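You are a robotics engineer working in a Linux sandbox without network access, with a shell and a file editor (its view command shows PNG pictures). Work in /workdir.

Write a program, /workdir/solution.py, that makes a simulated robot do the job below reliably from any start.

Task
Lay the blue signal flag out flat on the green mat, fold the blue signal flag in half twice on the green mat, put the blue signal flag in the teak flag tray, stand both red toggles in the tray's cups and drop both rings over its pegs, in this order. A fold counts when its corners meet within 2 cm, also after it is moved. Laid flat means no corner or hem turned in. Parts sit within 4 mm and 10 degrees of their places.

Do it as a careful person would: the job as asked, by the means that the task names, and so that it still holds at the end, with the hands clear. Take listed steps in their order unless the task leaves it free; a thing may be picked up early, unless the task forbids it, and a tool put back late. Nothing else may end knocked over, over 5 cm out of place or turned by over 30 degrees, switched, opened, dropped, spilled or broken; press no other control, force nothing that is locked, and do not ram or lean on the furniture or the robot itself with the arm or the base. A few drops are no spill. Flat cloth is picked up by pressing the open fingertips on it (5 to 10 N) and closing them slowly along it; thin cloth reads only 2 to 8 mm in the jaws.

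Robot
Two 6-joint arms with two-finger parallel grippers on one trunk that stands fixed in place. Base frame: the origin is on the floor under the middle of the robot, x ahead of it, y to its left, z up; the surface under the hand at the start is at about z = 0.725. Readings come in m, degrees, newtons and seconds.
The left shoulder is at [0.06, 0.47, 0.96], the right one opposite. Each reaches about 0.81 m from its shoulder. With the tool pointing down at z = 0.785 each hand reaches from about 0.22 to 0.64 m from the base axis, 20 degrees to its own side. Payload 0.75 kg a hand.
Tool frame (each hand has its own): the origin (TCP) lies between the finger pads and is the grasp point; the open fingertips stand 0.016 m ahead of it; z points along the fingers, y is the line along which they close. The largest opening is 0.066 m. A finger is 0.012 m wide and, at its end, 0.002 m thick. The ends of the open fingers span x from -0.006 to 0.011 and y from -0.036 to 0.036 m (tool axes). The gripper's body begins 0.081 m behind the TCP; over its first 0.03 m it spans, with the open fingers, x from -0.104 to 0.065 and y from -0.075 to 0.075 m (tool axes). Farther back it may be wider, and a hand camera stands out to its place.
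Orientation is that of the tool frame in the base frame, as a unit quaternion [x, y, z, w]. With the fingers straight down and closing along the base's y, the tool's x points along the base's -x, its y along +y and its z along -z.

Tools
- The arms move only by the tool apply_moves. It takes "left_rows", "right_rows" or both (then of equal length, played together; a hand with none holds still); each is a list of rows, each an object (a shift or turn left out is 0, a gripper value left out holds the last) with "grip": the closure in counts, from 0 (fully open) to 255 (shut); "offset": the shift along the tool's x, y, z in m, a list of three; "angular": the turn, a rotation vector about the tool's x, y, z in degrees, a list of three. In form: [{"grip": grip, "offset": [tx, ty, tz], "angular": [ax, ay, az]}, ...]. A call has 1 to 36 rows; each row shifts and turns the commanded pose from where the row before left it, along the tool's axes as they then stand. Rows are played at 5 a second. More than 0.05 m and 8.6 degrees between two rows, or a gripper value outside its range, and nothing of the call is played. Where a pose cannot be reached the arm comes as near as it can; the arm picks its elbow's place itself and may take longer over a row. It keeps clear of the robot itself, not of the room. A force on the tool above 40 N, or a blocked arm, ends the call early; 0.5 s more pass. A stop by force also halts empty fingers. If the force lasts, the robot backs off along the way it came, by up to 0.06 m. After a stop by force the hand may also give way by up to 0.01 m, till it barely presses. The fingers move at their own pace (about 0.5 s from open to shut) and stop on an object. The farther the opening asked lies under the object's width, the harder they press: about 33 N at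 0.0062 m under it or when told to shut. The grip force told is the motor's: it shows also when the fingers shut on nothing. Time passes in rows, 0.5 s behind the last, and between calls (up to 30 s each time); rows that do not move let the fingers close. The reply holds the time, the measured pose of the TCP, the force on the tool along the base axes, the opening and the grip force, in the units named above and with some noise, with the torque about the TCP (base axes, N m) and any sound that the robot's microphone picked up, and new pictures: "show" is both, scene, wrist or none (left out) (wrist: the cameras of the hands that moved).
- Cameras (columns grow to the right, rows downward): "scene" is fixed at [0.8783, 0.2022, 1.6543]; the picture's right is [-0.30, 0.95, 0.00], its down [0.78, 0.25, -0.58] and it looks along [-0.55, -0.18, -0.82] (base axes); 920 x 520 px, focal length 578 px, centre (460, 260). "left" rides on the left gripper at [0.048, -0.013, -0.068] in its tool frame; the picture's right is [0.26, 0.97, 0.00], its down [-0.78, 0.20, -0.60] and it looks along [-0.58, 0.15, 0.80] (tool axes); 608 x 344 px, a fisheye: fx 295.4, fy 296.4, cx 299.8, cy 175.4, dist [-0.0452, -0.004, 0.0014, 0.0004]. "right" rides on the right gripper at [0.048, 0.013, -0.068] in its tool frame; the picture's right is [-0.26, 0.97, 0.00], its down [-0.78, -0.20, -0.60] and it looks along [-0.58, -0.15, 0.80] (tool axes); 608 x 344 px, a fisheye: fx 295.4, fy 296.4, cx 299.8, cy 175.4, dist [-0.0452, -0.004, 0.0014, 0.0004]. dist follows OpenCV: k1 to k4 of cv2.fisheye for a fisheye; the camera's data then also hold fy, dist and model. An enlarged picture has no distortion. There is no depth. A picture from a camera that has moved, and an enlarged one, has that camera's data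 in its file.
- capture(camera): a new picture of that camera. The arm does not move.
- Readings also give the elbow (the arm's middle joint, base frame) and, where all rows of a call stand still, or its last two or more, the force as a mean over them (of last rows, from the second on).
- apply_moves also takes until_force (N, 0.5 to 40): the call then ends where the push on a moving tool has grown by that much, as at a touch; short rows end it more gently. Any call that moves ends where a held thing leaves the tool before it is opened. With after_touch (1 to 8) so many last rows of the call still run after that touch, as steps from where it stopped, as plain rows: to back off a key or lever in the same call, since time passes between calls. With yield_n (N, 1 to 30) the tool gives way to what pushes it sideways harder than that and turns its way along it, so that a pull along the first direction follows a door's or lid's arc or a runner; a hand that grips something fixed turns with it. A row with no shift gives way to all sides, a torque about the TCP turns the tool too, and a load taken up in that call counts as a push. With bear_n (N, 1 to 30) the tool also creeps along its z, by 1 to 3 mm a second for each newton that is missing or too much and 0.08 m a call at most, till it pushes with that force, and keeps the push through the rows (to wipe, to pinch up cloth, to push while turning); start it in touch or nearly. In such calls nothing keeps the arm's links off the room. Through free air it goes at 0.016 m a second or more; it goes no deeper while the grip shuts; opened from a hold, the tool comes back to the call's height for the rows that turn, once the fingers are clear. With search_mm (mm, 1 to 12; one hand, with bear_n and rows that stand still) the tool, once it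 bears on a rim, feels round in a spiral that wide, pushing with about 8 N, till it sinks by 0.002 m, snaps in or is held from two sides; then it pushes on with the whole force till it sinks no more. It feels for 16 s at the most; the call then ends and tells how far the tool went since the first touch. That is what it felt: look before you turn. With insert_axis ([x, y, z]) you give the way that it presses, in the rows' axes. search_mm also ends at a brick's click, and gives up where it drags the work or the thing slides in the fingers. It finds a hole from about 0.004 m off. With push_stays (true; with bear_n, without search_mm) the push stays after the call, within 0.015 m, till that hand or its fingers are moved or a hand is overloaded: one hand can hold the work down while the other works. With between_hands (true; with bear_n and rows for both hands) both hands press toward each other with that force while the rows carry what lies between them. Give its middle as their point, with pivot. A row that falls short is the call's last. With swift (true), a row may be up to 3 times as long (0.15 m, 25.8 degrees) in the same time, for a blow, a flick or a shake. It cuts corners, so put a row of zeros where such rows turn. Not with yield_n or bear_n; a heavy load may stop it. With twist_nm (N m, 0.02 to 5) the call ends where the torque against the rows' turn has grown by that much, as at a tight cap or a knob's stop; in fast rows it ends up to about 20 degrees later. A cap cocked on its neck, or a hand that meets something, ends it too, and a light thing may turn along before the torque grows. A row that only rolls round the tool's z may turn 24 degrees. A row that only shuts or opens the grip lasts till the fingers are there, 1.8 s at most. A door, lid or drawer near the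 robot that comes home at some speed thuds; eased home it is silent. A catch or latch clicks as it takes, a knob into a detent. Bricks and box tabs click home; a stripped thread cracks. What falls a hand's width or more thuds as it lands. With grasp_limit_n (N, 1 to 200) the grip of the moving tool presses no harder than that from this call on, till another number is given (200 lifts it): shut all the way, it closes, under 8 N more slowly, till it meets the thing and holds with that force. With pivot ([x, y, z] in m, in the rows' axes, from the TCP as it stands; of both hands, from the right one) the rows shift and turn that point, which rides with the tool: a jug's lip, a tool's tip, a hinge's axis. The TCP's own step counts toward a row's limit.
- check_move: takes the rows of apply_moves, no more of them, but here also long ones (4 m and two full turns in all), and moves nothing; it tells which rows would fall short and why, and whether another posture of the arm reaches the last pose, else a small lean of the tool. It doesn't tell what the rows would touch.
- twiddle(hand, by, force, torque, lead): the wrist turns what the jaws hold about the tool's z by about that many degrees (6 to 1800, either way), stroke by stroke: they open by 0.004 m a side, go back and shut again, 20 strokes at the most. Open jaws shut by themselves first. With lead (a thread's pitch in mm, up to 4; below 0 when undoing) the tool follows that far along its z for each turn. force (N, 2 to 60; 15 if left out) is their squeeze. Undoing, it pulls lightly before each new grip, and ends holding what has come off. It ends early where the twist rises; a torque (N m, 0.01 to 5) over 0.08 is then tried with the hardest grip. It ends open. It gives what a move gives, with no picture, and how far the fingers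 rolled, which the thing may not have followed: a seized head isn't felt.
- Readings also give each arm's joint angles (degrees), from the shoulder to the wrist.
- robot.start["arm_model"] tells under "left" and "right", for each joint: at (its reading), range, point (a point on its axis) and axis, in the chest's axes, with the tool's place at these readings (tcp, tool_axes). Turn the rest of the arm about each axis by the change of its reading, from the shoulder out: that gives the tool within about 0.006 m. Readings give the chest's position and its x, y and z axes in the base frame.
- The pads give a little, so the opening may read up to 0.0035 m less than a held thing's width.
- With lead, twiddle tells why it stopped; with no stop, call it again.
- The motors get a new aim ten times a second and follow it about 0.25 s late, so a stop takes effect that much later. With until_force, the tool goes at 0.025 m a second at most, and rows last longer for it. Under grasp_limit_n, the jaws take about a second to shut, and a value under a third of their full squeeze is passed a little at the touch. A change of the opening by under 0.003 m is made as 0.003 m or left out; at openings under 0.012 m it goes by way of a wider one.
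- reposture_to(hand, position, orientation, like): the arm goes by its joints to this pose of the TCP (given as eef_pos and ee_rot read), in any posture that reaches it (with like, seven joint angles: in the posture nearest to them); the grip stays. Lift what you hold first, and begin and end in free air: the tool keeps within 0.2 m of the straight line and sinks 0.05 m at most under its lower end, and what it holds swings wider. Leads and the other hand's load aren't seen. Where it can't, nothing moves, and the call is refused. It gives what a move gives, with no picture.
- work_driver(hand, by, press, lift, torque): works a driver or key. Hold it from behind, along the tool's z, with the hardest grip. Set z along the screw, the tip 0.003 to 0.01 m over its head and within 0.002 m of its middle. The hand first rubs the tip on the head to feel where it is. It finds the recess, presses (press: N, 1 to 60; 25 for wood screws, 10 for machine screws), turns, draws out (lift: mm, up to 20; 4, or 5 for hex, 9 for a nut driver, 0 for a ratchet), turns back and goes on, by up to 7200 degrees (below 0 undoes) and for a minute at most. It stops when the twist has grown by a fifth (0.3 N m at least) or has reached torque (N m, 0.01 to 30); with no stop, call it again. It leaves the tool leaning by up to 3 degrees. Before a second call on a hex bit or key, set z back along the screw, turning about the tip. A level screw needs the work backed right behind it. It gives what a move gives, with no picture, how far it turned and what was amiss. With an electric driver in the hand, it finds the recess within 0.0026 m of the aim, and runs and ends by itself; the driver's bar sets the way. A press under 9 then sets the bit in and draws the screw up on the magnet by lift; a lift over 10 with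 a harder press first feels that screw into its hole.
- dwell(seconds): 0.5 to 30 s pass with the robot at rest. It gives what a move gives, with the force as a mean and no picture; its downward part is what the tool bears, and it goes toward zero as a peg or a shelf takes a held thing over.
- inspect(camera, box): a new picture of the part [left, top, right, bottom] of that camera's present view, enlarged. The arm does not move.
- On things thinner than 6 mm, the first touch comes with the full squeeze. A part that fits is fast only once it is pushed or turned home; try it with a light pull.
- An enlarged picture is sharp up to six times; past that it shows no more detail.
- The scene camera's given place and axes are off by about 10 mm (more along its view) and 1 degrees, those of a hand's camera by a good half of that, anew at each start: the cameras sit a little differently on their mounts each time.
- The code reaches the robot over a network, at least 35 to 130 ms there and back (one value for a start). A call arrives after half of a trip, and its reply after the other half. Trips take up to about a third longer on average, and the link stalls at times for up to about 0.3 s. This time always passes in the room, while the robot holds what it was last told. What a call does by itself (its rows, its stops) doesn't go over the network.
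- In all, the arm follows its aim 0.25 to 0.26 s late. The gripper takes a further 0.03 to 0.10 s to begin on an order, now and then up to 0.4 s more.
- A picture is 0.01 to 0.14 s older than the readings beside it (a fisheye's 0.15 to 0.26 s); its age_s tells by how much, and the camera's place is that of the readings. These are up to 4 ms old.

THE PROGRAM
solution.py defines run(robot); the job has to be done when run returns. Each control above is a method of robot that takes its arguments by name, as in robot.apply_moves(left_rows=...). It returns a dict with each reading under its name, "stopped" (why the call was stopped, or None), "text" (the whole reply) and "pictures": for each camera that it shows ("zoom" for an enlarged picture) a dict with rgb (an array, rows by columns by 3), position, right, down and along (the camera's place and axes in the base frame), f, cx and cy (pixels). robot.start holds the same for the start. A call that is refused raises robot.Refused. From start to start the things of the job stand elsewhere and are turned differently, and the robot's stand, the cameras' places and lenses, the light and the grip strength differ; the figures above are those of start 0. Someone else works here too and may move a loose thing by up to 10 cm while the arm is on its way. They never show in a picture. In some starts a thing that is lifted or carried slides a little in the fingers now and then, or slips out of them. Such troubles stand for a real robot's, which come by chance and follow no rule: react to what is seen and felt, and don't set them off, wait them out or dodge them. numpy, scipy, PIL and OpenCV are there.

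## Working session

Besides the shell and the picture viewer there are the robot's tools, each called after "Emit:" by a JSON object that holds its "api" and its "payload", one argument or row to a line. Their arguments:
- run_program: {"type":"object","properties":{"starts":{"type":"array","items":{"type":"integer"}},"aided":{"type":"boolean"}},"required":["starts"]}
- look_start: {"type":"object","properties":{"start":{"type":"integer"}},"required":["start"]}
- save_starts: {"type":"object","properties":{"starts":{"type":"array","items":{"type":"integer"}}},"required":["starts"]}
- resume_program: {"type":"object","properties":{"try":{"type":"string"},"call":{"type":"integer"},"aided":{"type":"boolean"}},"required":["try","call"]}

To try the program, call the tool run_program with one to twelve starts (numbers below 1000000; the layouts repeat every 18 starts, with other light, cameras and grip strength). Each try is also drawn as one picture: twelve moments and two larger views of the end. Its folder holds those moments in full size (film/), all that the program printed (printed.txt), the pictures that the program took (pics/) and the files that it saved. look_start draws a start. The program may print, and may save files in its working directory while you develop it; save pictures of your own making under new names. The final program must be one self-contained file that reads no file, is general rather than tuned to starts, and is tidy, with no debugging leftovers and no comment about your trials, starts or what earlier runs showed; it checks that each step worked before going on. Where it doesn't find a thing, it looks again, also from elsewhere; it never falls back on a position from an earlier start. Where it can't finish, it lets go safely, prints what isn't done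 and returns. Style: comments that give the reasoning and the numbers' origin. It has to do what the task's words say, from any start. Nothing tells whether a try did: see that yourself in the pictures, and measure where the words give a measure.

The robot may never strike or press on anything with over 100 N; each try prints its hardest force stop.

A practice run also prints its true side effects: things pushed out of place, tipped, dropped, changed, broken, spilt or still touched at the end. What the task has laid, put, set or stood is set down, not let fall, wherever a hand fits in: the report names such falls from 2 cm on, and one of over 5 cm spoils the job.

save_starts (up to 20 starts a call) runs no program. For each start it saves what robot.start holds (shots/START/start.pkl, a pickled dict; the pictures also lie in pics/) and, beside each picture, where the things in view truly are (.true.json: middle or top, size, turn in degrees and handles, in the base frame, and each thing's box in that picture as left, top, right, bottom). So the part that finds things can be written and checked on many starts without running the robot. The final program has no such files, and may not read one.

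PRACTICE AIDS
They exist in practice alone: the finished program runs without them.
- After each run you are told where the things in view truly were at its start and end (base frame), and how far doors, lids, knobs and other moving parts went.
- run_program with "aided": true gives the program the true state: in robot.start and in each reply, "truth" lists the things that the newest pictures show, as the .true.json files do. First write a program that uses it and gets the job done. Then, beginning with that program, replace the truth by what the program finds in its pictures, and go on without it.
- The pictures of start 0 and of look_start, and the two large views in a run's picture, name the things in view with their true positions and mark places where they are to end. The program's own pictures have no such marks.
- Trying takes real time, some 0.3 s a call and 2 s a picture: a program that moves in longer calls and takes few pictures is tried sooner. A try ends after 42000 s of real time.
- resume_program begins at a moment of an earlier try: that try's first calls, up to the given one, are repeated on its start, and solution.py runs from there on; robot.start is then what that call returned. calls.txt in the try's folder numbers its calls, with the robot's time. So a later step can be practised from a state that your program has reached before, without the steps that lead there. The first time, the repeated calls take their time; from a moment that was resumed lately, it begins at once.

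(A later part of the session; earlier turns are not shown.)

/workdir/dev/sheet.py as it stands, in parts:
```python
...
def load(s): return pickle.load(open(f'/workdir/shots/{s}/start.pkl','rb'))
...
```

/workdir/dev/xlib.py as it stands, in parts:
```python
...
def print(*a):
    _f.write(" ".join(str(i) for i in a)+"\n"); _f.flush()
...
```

View /workdir/dev/m.png

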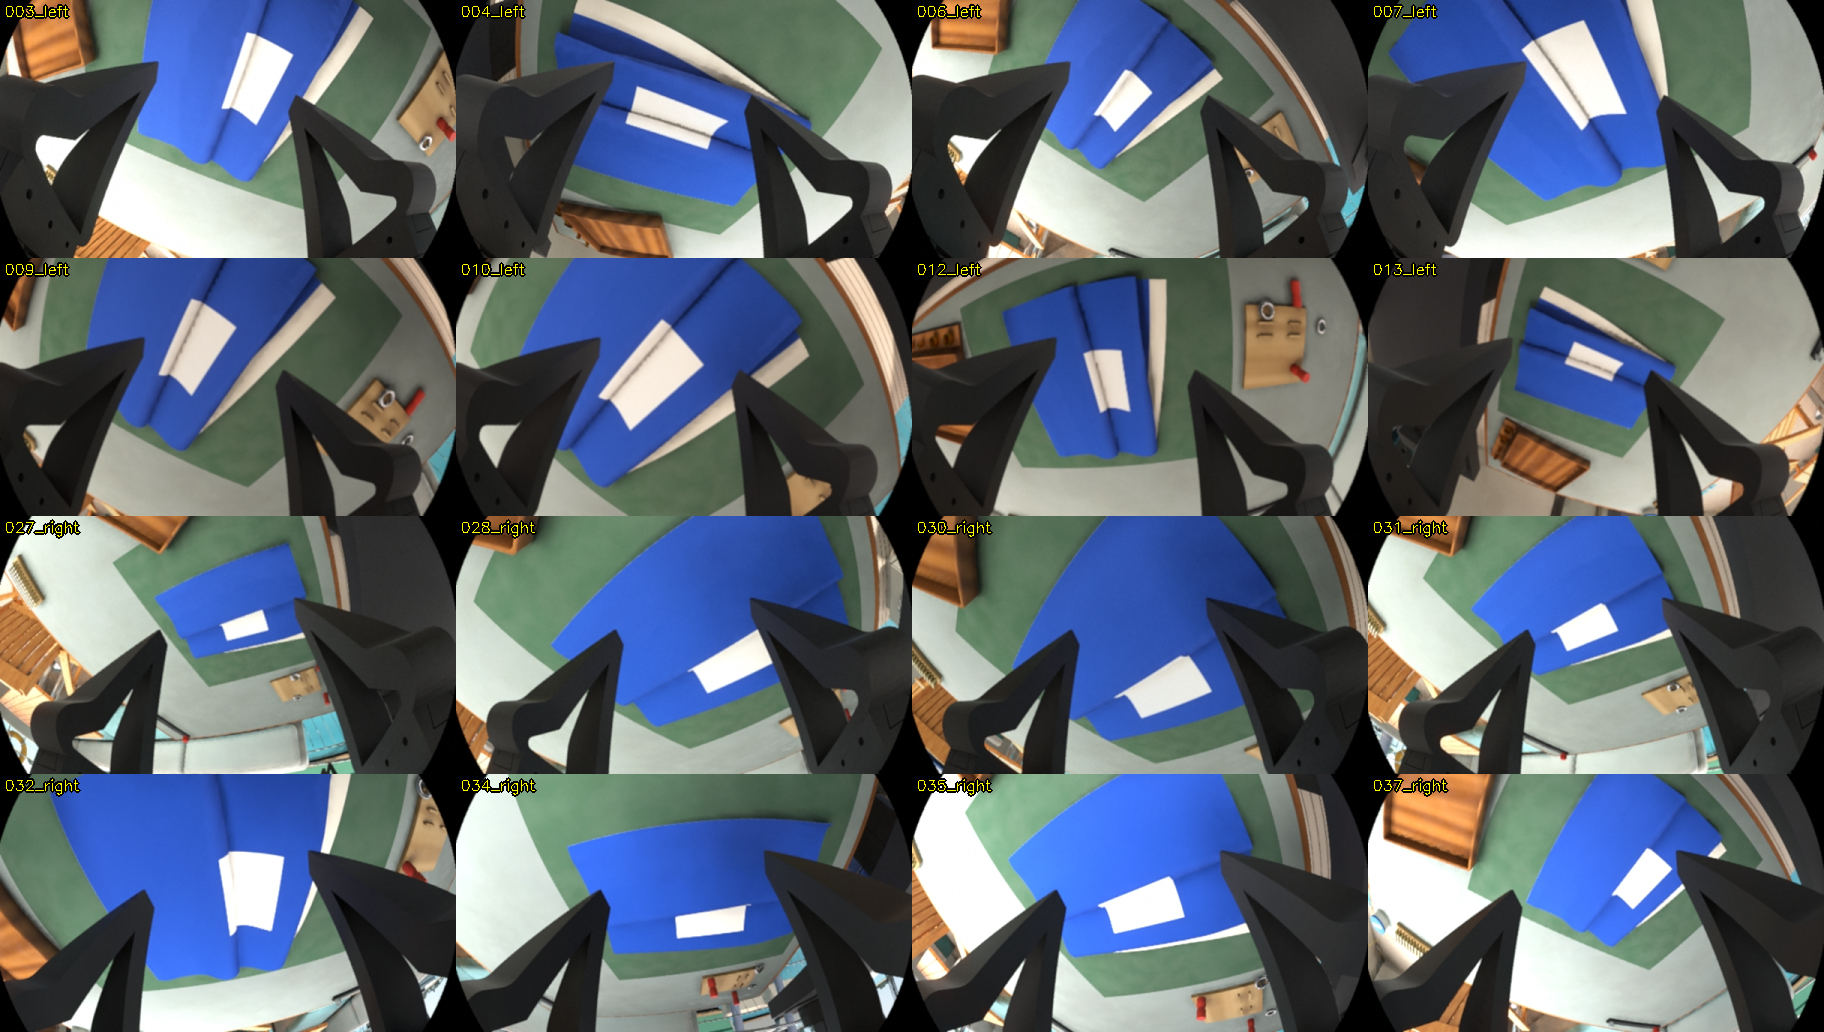

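```bash
cd /workdir; cat > dev/vis.py <<'E'
import numpy as np, cv2, pickle
from scipy.spatial.transform import Rotation as Rot
from scipy.optimize import least_squares
from scipy.ndimage import map_coordinates
np.set_printoptions(suppress=True,linewidth=200,precision=4)
def camR(p):
    M=np.array([p['right'],p['down'],p['along']]).T
    u,_,v=np.linalg.svd(M); return u@v
def rays(p,uv):
    uv=np.asarray(uv,float)
    x=(uv[...,0]+0.5-p['cx'])/p['f']; y=(uv[...,1]+0.5-p['cy'])/p.get('fy',p['f'])
    if p.get('model')=='fisheye':
        td=np.hypot(x,y)+1e-12; k=p['dist']; t=td.copy()
        for _ in range(8): t=td/(1+k[0]*t**2+k[1]*t**4+k[2]*t**6+k[3]*t**8)
        return np.stack([np.sin(t)*x/td,np.sin(t)*y/td,np.cos(t)],-1)
    v=np.stack([x,y,np.ones_like(x)],-1); return v/np.linalg.norm(v,axis=-1,keepdims=True)
def proj(p,c):
    c=np.asarray(c,float)
    if p.get('model')=='fisheye':
        r=np.hypot(c[...,0],c[...,1])+1e-12; t=np.arctan2(r,c[...,2]); k=p['dist']
        s=t*(1+k[0]*t**2+k[1]*t**4+k[2]*t**6+k[3]*t**8)/r
    else: s=1/c[...,2]
    return np.stack([p['f']*s*c[...,0]+p['cx']-0.5,p.get('fy',p['f'])*s*c[...,1]+p['cy']-0.5],-1)
def sample(im,uv):
    return np.stack([map_coordinates(im[...,k],[uv[:,1],uv[:,0]],order=1,mode='nearest') for k in range(3)],-1)
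def mat_edges(p):
    im=cv2.GaussianBlur(p['rgb'].astype(np.float32),(0,0),1.0)
    g=im[...,0]+im[...,2]
    gx=cv2.Sobel(g,cv2.CV_32F,1,0)/8; gy=cv2.Sobel(g,cv2.CV_32F,0,1)/8; mag=np.hypot(gx,gy)
    v,u=np.nonzero(mag>8); uv=np.c_[u,v].astype(float); n=np.c_[gx[v,u],gy[v,u]]/mag[v,u,None]
    m0=mag[v,u]; f=lambda q:map_coordinates(mag,[q[:,1],q[:,0]],order=1)
    a,b=f(uv-n),f(uv+n); k=(m0>=a)&(m0>b)
    uv=(uv+n*(0.5*(a-b)/(a+b-2*m0-1e-9))[:,None])[k]; n=n[k]
    A=sample(im,uv-3.5*n)+1;B=sample(im,uv+3.5*n)+1
    ok=(A[:,1]>1.15*A[:,0])&(A[:,1]>1.08*A[:,2])&(A[:,1]>35)&(B.max(1)<1.3*B.min(1))&(B[:,1]>1.15*A[:,1])&(B[:,1]<2.1*A[:,1])
    return uv[ok],n[ok]
def mat_lines(c,size=(0.38,0.46)):
    h=np.array(size)/2
    P=np.array([[-1,-1],[1,-1],[1,1],[-1,1]])*h+c[:2]
    return np.c_[P,np.full(4,c[2])]
def line_res(d,R,t,P,idx):
    A=P[idx]-t;B=P[(idx+1)%4]-t
    N=np.cross(A,B);N/=np.linalg.norm(N,axis=1,keepdims=True)
    return np.sum(N*(d@R.T),1)
def assign(p,uv,n,R,t,P,tol):
    d=rays(p,uv); w=d@R.T; w2=rays(p,uv+n)@R.T
    X=t+w*((P[0,2]-t[2])/w[:,2:]); X2=t+w2*((P[0,2]-t[2])/w2[:,2:])
    tg=np.c_[-n[:,1],n[:,0]]; w3=rays(p,uv+tg)@R.T; X3=t+w3*((P[0,2]-t[2])/w3[:,2:])
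    T=X3-X;T/=np.linalg.norm(T,axis=1,keepdims=True)
    best=np.full(len(uv),-1);bd=np.full(len(uv),tol)
    for i in range(4):
        e=P[(i+1)%4]-P[i];L=np.linalg.norm(e);e/=L; o=np.array([e[1],-e[0],0])
        r=np.abs(line_res(d,R,t,P,np.full(len(uv),i))); s=(X-P[i])@e
        k=(r<bd)&(w[:,2]<-0.1)&(np.abs(T@e)>0.93)&((X2-X)@o>0)&(s>-0.05)&(s<L+0.05)
        best[k]=i;bd[k]=r[k]
    return best
def fit_pose(p,P):
    uv,n=mat_edges(p); d=rays(p,uv); R0=camR(p);t0=np.array(p['position']); x=np.zeros(6)
    def un(x): return Rot.from_rotvec(x[:3]).as_matrix()@R0,t0+x[3:]
    for tol in (0.16,0.05,0.015,0.005):
        idx=assign(p,uv,n,*un(x),P,tol);k=idx>=0
        f=lambda x:np.r_[line_res(d[k],*un(x),P,idx[k])*p['f'],x[:3]/0.3,x[3:]/0.05]
        s=least_squares(f,x,loss='soft_l1',f_scale=0.5);x=s.x
    C=np.linalg.inv(s.jac.T@s.jac)
    return x,un(x),np.sqrt(np.mean(s.fun[:-6]**2)),np.bincount(idx[k],minlength=4),np.sqrt(np.diag(C))*0.5,(uv[k],idx[k])
E
cat > dev/cal1.py <<'E'
from vis import *
import sys
out={}
for s in (0,3,9,11):
    log=pickle.load(open(f'/workdir/runs/003_start{s}/log.pkl','rb'))
    m=np.array([t for t in log[0][1]['truth'] if t['name']=='green mat'][0]['top']);P=mat_lines(m)
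    for tag,r in log[1:]:
        for h,p in r['pictures'].items():
            x,(R,t),rms,cnt,sd,obs=fit_pose(p,P)
            if h=='scene': print(s,'scene',np.degrees(x[:3]).round(2),(x[3:]*1000).round(1),round(rms,2),cnt); continue
            tcp=np.array(r[h+'_eef_pos']); dt=t+Rot.from_rotvec(x[:3]).apply(tcp-p['position'])-tcp
            out.setdefault((s,h),[]).append(dict(r={k:v for k,v in r.items() if k!='pictures'},p={k:v for k,v in p.items() if k!='rgb'},obs=obs,P=P,x=x,sd=sd,model=log[0][1]['arm_model'][h]))
            if s==0 or (s==3 and h=='left'): print(s,h[0],np.round(r[h+'_joint angles']).astype(int),'rot',np.degrees(x[:3]).round(1),'tcp',(dt*1000).round(1),round(rms,2),'sd',(sd[3:].max()*1000).round(1))
pickle.dump(out,open('/workdir/dev/cal1.pkl','wb'))
E
cd dev; python3 cal1.py
```

```text
0 scene [ 0.65  0.54 -0.22] [  6.8 -10.3   0.2] 0.07 [132 272 206 231]
0 l [52 36  0 68  9 68 56] rot [ 0.4 -2.6 -3. ] tcp [ 2.  -0.3  6.9] 0.09 sd 1.0
0 l [ 42  32   0  83   8  66 -44] rot [ 0.1 -1.6 -3.3] tcp [ 1.7 -3.8  7.1] 0.09 sd 0.3
0 l [62 28  0 65  3 81 87] rot [ 0.2 -2.4 -2.9] tcp [ 2.  -0.   7.6] 0.11 sd 0.7
0 l [55 42  0 68 -7 71 19] rot [ 0.3 -1.5 -3.4] tcp [ 2.4 -5.8  8.7] 0.07 sd 1.4
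0 l [59 29  0 88 -6 58 35] rot [ 0.3 -2.  -3.6] tcp [ 0.7 -3.9  8.9] 0.14 sd 0.4
0 l [ 50   2   0  99  -4  74 -38] rot [ 0.4 -1.6 -3.2] tcp [ 0.5 -4.4  9.1] 0.09 sd 0.4
0 l [ 49  36   0  81  -3  51 -32] rot [ 0.4 -1.8 -3.5] tcp [-1.6 -4.3  8.6] 0.09 sd 0.4
0 l [53 30  0 80  6 62 66] rot [ 0.5 -2.5 -3.3] tcp [1.4 0.4 7. ] 0.1 sd 0.5
0 l [61 42  0 71 -5 56 69] rot [ 0.8 -1.9 -2.9] tcp [ 5.7 -2.5  7.5] 0.09 sd 24.0
0 l [50 46  0 62 15 72 33] rot [-0.  -2.3 -2.9] tcp [ 4.3 -1.1  5.9] 0.06 sd 1.1
0 l [ 54  42   0  51 -11  93 -41] rot [ 0.3 -1.1 -3. ] tcp [-0.2 -7.1  8.1] 0.07 sd 0.5
0 l [49 40  0 75 19 61 71] rot [ 0.3 -2.6 -3.2] tcp [2.2 2.4 5.6] 0.1 sd 0.3
0 l [ 58  42   0  62 -14  88 -25] rot [ 0.2 -0.9 -3.3] tcp [ 0.1 -8.6  7.1] 0.11 sd 0.4
0 l [54 24  0 76  6 83 30] rot [ 0.  -2.1 -3. ] tcp [ 3.4 -3.1  7.4] 0.1 sd 0.4
0 l [ 38  14   0  76   6  90 -44] rot [ 0.4 -1.7 -2.7] tcp [ 2.  -3.6  8.3] 0.09 sd 0.6
0 l [ 47  14   0  76  -7  87 -52] rot [ 0.5 -1.4 -2.9] tcp [-0.1 -5.4  8.9] 0.07 sd 0.6
0 r [61 33  0 53 -1 86 85] rot [ 0.8 -4.1  3.3] tcp [-6.8 13.9 -6.1] 0.13 sd 0.6
0 r [ 46  38   0  77   6  62 -27] rot [-0.8 -4.   4.5] tcp [-2.2  3.6 -8. ] 0.11 sd 0.4
0 r [ 46  41   0  60   4  90 -33] rot [-0.7 -3.7  3.8] tcp [-0.6  2.4 -9.2] 0.1 sd 0.3
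0 r [ 55  30   0  57  11 100  37] rot [ 0.7 -3.6  2.6] tcp [-6.4  8.2 -9.7] 0.09 sd 0.4
0 r [ 54  34   0  63  -1  85 -18] rot [-0.4 -3.7  3.8] tcp [-1.3  4.8 -7. ] 0.13 sd 0.5
0 r [ 61  36   0  82 -12  62   8] rot [-0.  -2.7  5.2] tcp [-3.6  8.  -5.2] 0.11 sd 0.3
0 r [ 60  16   0  92  -5  65 -10] rot [-0.2 -3.7  4.6] tcp [-1.4  6.4 -4.9] 0.11 sd 0.5
0 r [62 37  0 78 -2 55 56] rot [ 0.8 -3.6  5. ] tcp [-8.  10.1 -6.3] 0.07 sd 2.7
0 r [ 49  42   0  53  -4  94 -36] rot [-0.7 -3.5  3.8] tcp [ 0.2  3.2 -7.2] 0.09 sd 0.4
0 r [56 52  0 54 -4 64 64] rot [-1.2 -5.6  2.2] tcp [-13.7  25.2 -10.8] 0.08 sd 2.3
0 r [ 59  48   0  52  -3  85 -22] rot [-0.3 -3.6  4. ] tcp [-1.5  6.4 -7.5] 0.08 sd 0.6
0 r [ 52  41   0  59  -3  91 -30] rot [-0.5 -3.4  4.1] tcp [-0.4  3.3 -7.5] 0.09 sd 0.3
0 r [47 40  0 54 12 96  4] rot [-0.2 -3.7  3. ] tcp [ -5.    4.7 -10.5] 0.1 sd 0.3
0 r [65 46  0 54 -7 83 47] rot [ 0.7 -3.1  4.2] tcp [-5.9  8.8 -7. ] 0.1 sd 0.3
0 r [ 32  37   0  73  16  70 -72] rot [-2.  -4.5  3.8] tcp [  0.3   2.4 -10.3] 0.09 sd 0.5
0 r [ 60  32   0  74  -9  75 -11] rot [-0.2 -3.2  4.6] tcp [-1.1  6.1 -5.3] 0.12 sd 0.5
3 scene [ 0.05  0.25 -0.12] [ -8.4 -10.4   2.4] 0.07 [225 346 236 278]
3 l [ 46  36   0  73   8  70 -38] rot [ 2.2  3.5 -1.2] tcp [ 7.1 14.5  3.1] 0.08 sd 0.5
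3 l [62 35  0 75 -6 63 37] rot [ 3.3  3.3 -0.3] tcp [ 1.3 18.4  1.2] 0.12 sd 0.3
3 l [ 54   9   0  90  -4  76 -34] rot [ 3.1  3.1 -0.6] tcp [ 7.4 14.8  3.2] 0.12 sd 0.6
3 l [ 53  44   0  66  -3  58 -29] rot [ 3.2  3.  -0.3] tcp [ 7.8 17.2  0.4] 0.09 sd 0.4
3 l [56 39  0 65  5 67 70] rot [ 1.9  3.7 -1.3] tcp [-2.9 14.6  1.4] 0.11 sd 0.3
3 l [52 46  0 60 17 66 77] rot [ 1.   3.6 -1.9] tcp [-3.4 12.2  3.8] 0.11 sd 0.3
3 l [57 33  0 61  6 87 35] rot [ 2.4  3.8 -1.5] tcp [ 0.4 16.5  4.8] 0.11 sd 0.4
3 l [ 43  21   0  66   6  93 -39] rot [ 2.   3.4 -1.7] tcp [ 6.2 13.9  3.6] 0.1 sd 0.6
3 l [ 52  21   0  64  -7  92 -48] rot [ 2.8  3.1 -0.9] tcp [ 7.8 13.9  3.6] 0.24 sd 0.6
3 l [ 52  37   0  73   0  66 -54] rot [ 2.8  2.8 -0.6] tcp [ 9.1 13.7  2.5] 0.08 sd 0.5
3 l [ 55  39   0  55  -1  88 -16] rot [ 3.   3.5 -1. ] tcp [ 6.6 16.3  4.4] 0.09 sd 0.4
3 l [ 46  19   0  88   9  70 -29] rot [ 2.2  3.6 -1.4] tcp [ 6.  14.9  3.3] 0.1 sd 0.6
3 l [ 54  37   0  68   0  79 -28] rot [ 2.8  3.4 -0.8] tcp [ 7.6 15.4  4.3] 0.09 sd 0.3
3 l [60 39  0 67  3 67 39] rot [ 2.8  3.5 -1. ] tcp [ 0.5 17.6  1.3] 0.11 sd 0.3
3 l [54 30  0 81  9 56 -5] rot [ 2.7  3.3 -1.3] tcp [ 4.2 17.  -0.2] 0.12 sd 0.3
3 l [ 47  41   0  65   9  60 -53] rot [ 2.4  2.8 -1.1] tcp [ 8.1 13.9  0.3] 0.08 sd 0.7
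9 scene [-1.53  1.45  0.59] [6.8 4.5 2.9] 0.05 [130 353 220 272]
11 scene [ 0.18 -0.79 -0.37] [ 1.2  1.9 -8.5] 0.07 [162 310 236 253]
```

```bash
cd /workdir/dev; cat > cal2.py <<'E'
from vis import *
out=pickle.load(open('cal1.pkl','rb'))
J=[0,1,3,4,5,6]
def fk(m,q):
    R=np.eye(3);t=np.zeros(3);ax=[];pt=[]
    for j in J:
        a=R@np.array(m['axis'][j]);a/=np.linalg.norm(a);p=R@np.array(m['point'][j])+t
        Q=Rot.from_rotvec(a*np.radians(q[j]-m['at'][j])).as_matrix()
        R=Q@R;t=Q@(t-p)+p; ax.append(a);pt.append(p+[0,0,0.96])
    return np.array(ax),np.array(pt),R@np.array(m['tcp'])+t+[0,0,0.96]
for (s,h),L in out.items():
    for o in L:
        r=o['r'];o['ax'],o['pt'],tcp=fk(o['model'],r[h+'_joint angles'])
        o['d']=rays(o['p'],o['obs'][0]); o['tcp']=np.array(r[h+'_eef_pos']);o['Rt']=Rot.from_quat(r[h+'_ee_rot']).as_matrix()
        pt=o['pt']; ms=[(1,(pt[1]+pt[2])/2,0.8),(2,(pt[2]+pt[4])/2,0.7),(5,pt[4]+0.4*(o['tcp']-pt[4]),0.8)]
        o['tau']=np.array([sum(np.cross(c-pt[j],[0,0,-9.8*mm])@o['ax'][j] for k,c,mm in ms if k>=j) for j in range(6)])
    def corr(o,x,mode):
        dq=x[:6].copy()
        if mode>=1: dq+=x[12:18]*o['tau']
        R=np.eye(3);t=np.zeros(3)
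        for j in range(6):
            Q=Rot.from_rotvec(o['ax'][j]*dq[j]).as_matrix();p=o['pt'][j]
            t=R@(p-Q@p)+t;R=R@Q
        Rc=R@Rot.from_rotvec(o['Rt']@x[6:9]).as_matrix()@camR(o['p']); tc=R@(o['p']['position']+o['Rt']@x[9:12])+t
        return Rc,tc,R,t
    for mode in (0,1):
        def f(x):
            return np.concatenate([line_res(o['d'][::4],*corr(o,x,mode)[:2],o['P'],o['obs'][1][::4])*295 for o in L]+[x[:6]/0.05,x[6:9]/0.01,x[9:12]/0.005,x[12:]/0.01])
        sol=least_squares(f,np.zeros(18),loss='soft_l1',f_scale=1.0);x=sol.x
        E=[]
        for o in L:
            if o['sd'][3:].max()>0.001: continue
            Rc,tc,R,t=corr(o,x,mode); R1=Rot.from_rotvec(o['x'][:3]).as_matrix()@camR(o['p']);t1=o['p']['position']+o['x'][3:]
            dR=R1@Rc.T; tcp=R@o['tcp']+t
            E.append(np.r_[np.degrees(Rot.from_matrix(dR).as_rotvec()),(t1+dR@(tcp-tc)-tcp)*1000])
        print(s,h[0],mode,'rms px %.2f'%np.sqrt(np.mean(sol.fun**2)),'dq',np.degrees(x[:6]).round(1),'cam',np.degrees(x[6:9]).round(1),(x[9:12]*1000).round(1),'c',np.degrees(x[12:]).round(2) if mode else '','res',np.std(E,0).round(1))
E
python3 cal2.py
```

```text
0 l 0 rms px 0.19 dq [ 0.6  0.1 -0.1 -1.5 -0.7 -2.1] cam [ 0.  -0.5  0.1] [-1.5  0.2 -8.1] c  res [0.1 0.  0.1 0.2 0.7 0.3]
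0 l 1 rms px 0.18 dq [ 0.6 -0.2  0.3 -1.5 -0.7 -2.1] cam [ 0.  -0.4  0.1] [-1.9  0.2 -7.4] c [ 0.    0.02 -0.09  0.05  0.15 -0.  ] res [0.1 0.1 0.  0.2 0.6 0.3]
0 r 0 rms px 0.48 dq [ 1.6  0.3  0.2 -3.1 -2.9 -2. ] cam [-0.1  0.5  0.1] [5.4 2.2 3.4] c  res [0.1 0.1 0.1 0.9 1.  0.6]
0 r 1 rms px 0.44 dq [ 1.6 -0.7  1.  -3.1 -3.1 -2.2] cam [-0.1  0.6  0.3] [4.4 1.8 4.8] c [ 0.    0.07 -0.07  0.3  -0.08  0.02] res [0.1 0.1 0.1 0.9 0.8 0.4]
3 l 0 rms px 0.44 dq [-1.2  0.7 -1.   1.3  3.6 -1.3] cam [-0.1  1.1  1. ] [ 3.   7.  -4.9] c  res [0.1 0.1 0.1 0.8 0.9 0.4]
3 l 1 rms px 0.38 dq [-1.3  1.7 -1.   1.3  3.8 -1.5] cam [-0.2  1.   0.8] [ 4.   6.1 -6.3] c [-0.   -0.08 -0.15 -0.53  0.42  0.01] res [0.1 0.1 0.1 0.5 0.8 0.3]
3 r 0 rms px 0.45 dq [ 0.  -0.3  0.3 -1.5  0.8 -0.6] cam [ 0.6  0.6 -0.8] [ 3.5  4.2 -2. ] c  res [0.2 0.2 0.  1.  1.2 0.7]
3 r 1 rms px 0.26 dq [-0.   0.8  0.5 -1.5  1.  -1.4] cam [ 0.6  0.5 -0.1] [ 4.7  5.4 -3.8] c [-0.   -0.08 -0.19 -0.85  0.35 -0.  ] res [0.1 0.1 0.  0.6 0.8 0.5]
9 l 0 rms px 0.32 dq [-0.1 -0.1  0.3 -0.1 -0.8  3.3] cam [ 0.3  0.4 -0.4] [ 7.7 -3.  -7.1] c  res [0.1 0.1 0.1 0.7 0.8 0.6]
9 l 1 rms px 0.30 dq [-0.  -0.2  0.1 -0.2 -0.9  3.4] cam [ 0.3  0.4 -0.3] [ 7.7 -3.  -7.3] c [-0.    0.01  0.1  -0.09 -0.24  0.  ] res [0.1 0.1 0.1 0.7 0.8 0.5]
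9 r 0 rms px 0.26 dq [-0.   0.1 -0.1  0.8 -1.2  0.5] cam [ 0.4 -0.2 -0.2] [ 9.9  2.2 -7.2] c  res [0.1 0.1 0.  0.4 0.9 0.3]
9 r 1 rms px 0.19 dq [ 0.  -0.9  0.2  0.8 -1.4  0.6] cam [ 0.4 -0.  -0.2] [ 8.8  1.6 -5.3] c [0.   0.06 0.09 0.36 0.35 0.  ] res [0.1 0.1 0.  0.4 0.6 0.3]
11 l 0 rms px 0.32 dq [ 0.6 -0.2  0.1 -0.5 -1.5  0.4] cam [-0.  -0.2  0. ] [-13.3  -0.    7.4] c  res [0.1 0.1 0.1 0.6 0.8 0.4]
11 l 1 rms px 0.27 dq [ 0.6 -1.1  0.8 -0.6 -1.6  0.4] cam [-0.  -0.1  0.1] [-14.    0.    9.8] c [ 0.    0.06 -0.1   0.42  0.35  0.  ] res [0.1 0.1 0.1 0.5 0.7 0.4]
11 r 0 rms px 0.18 dq [ 0.5 -0.2  0.3 -1.4 -0.7 -2.3] cam [-0.2 -0.2 -0.1] [-2.8 -2.3 11. ] c  res [0.1 0.1 0.1 0.4 0.7 0.3]
11 r 1 rms px 0.17 dq [ 0.5 -0.3  0.3 -1.4 -0.8 -2.3] cam [-0.2 -0.2 -0. ] [-2.9 -2.1 11. ] c [-0.    0.01  0.02 -0.13  0.33  0.  ] res [0.1 0.1 0.1 0.4 0.7 0.3]
```

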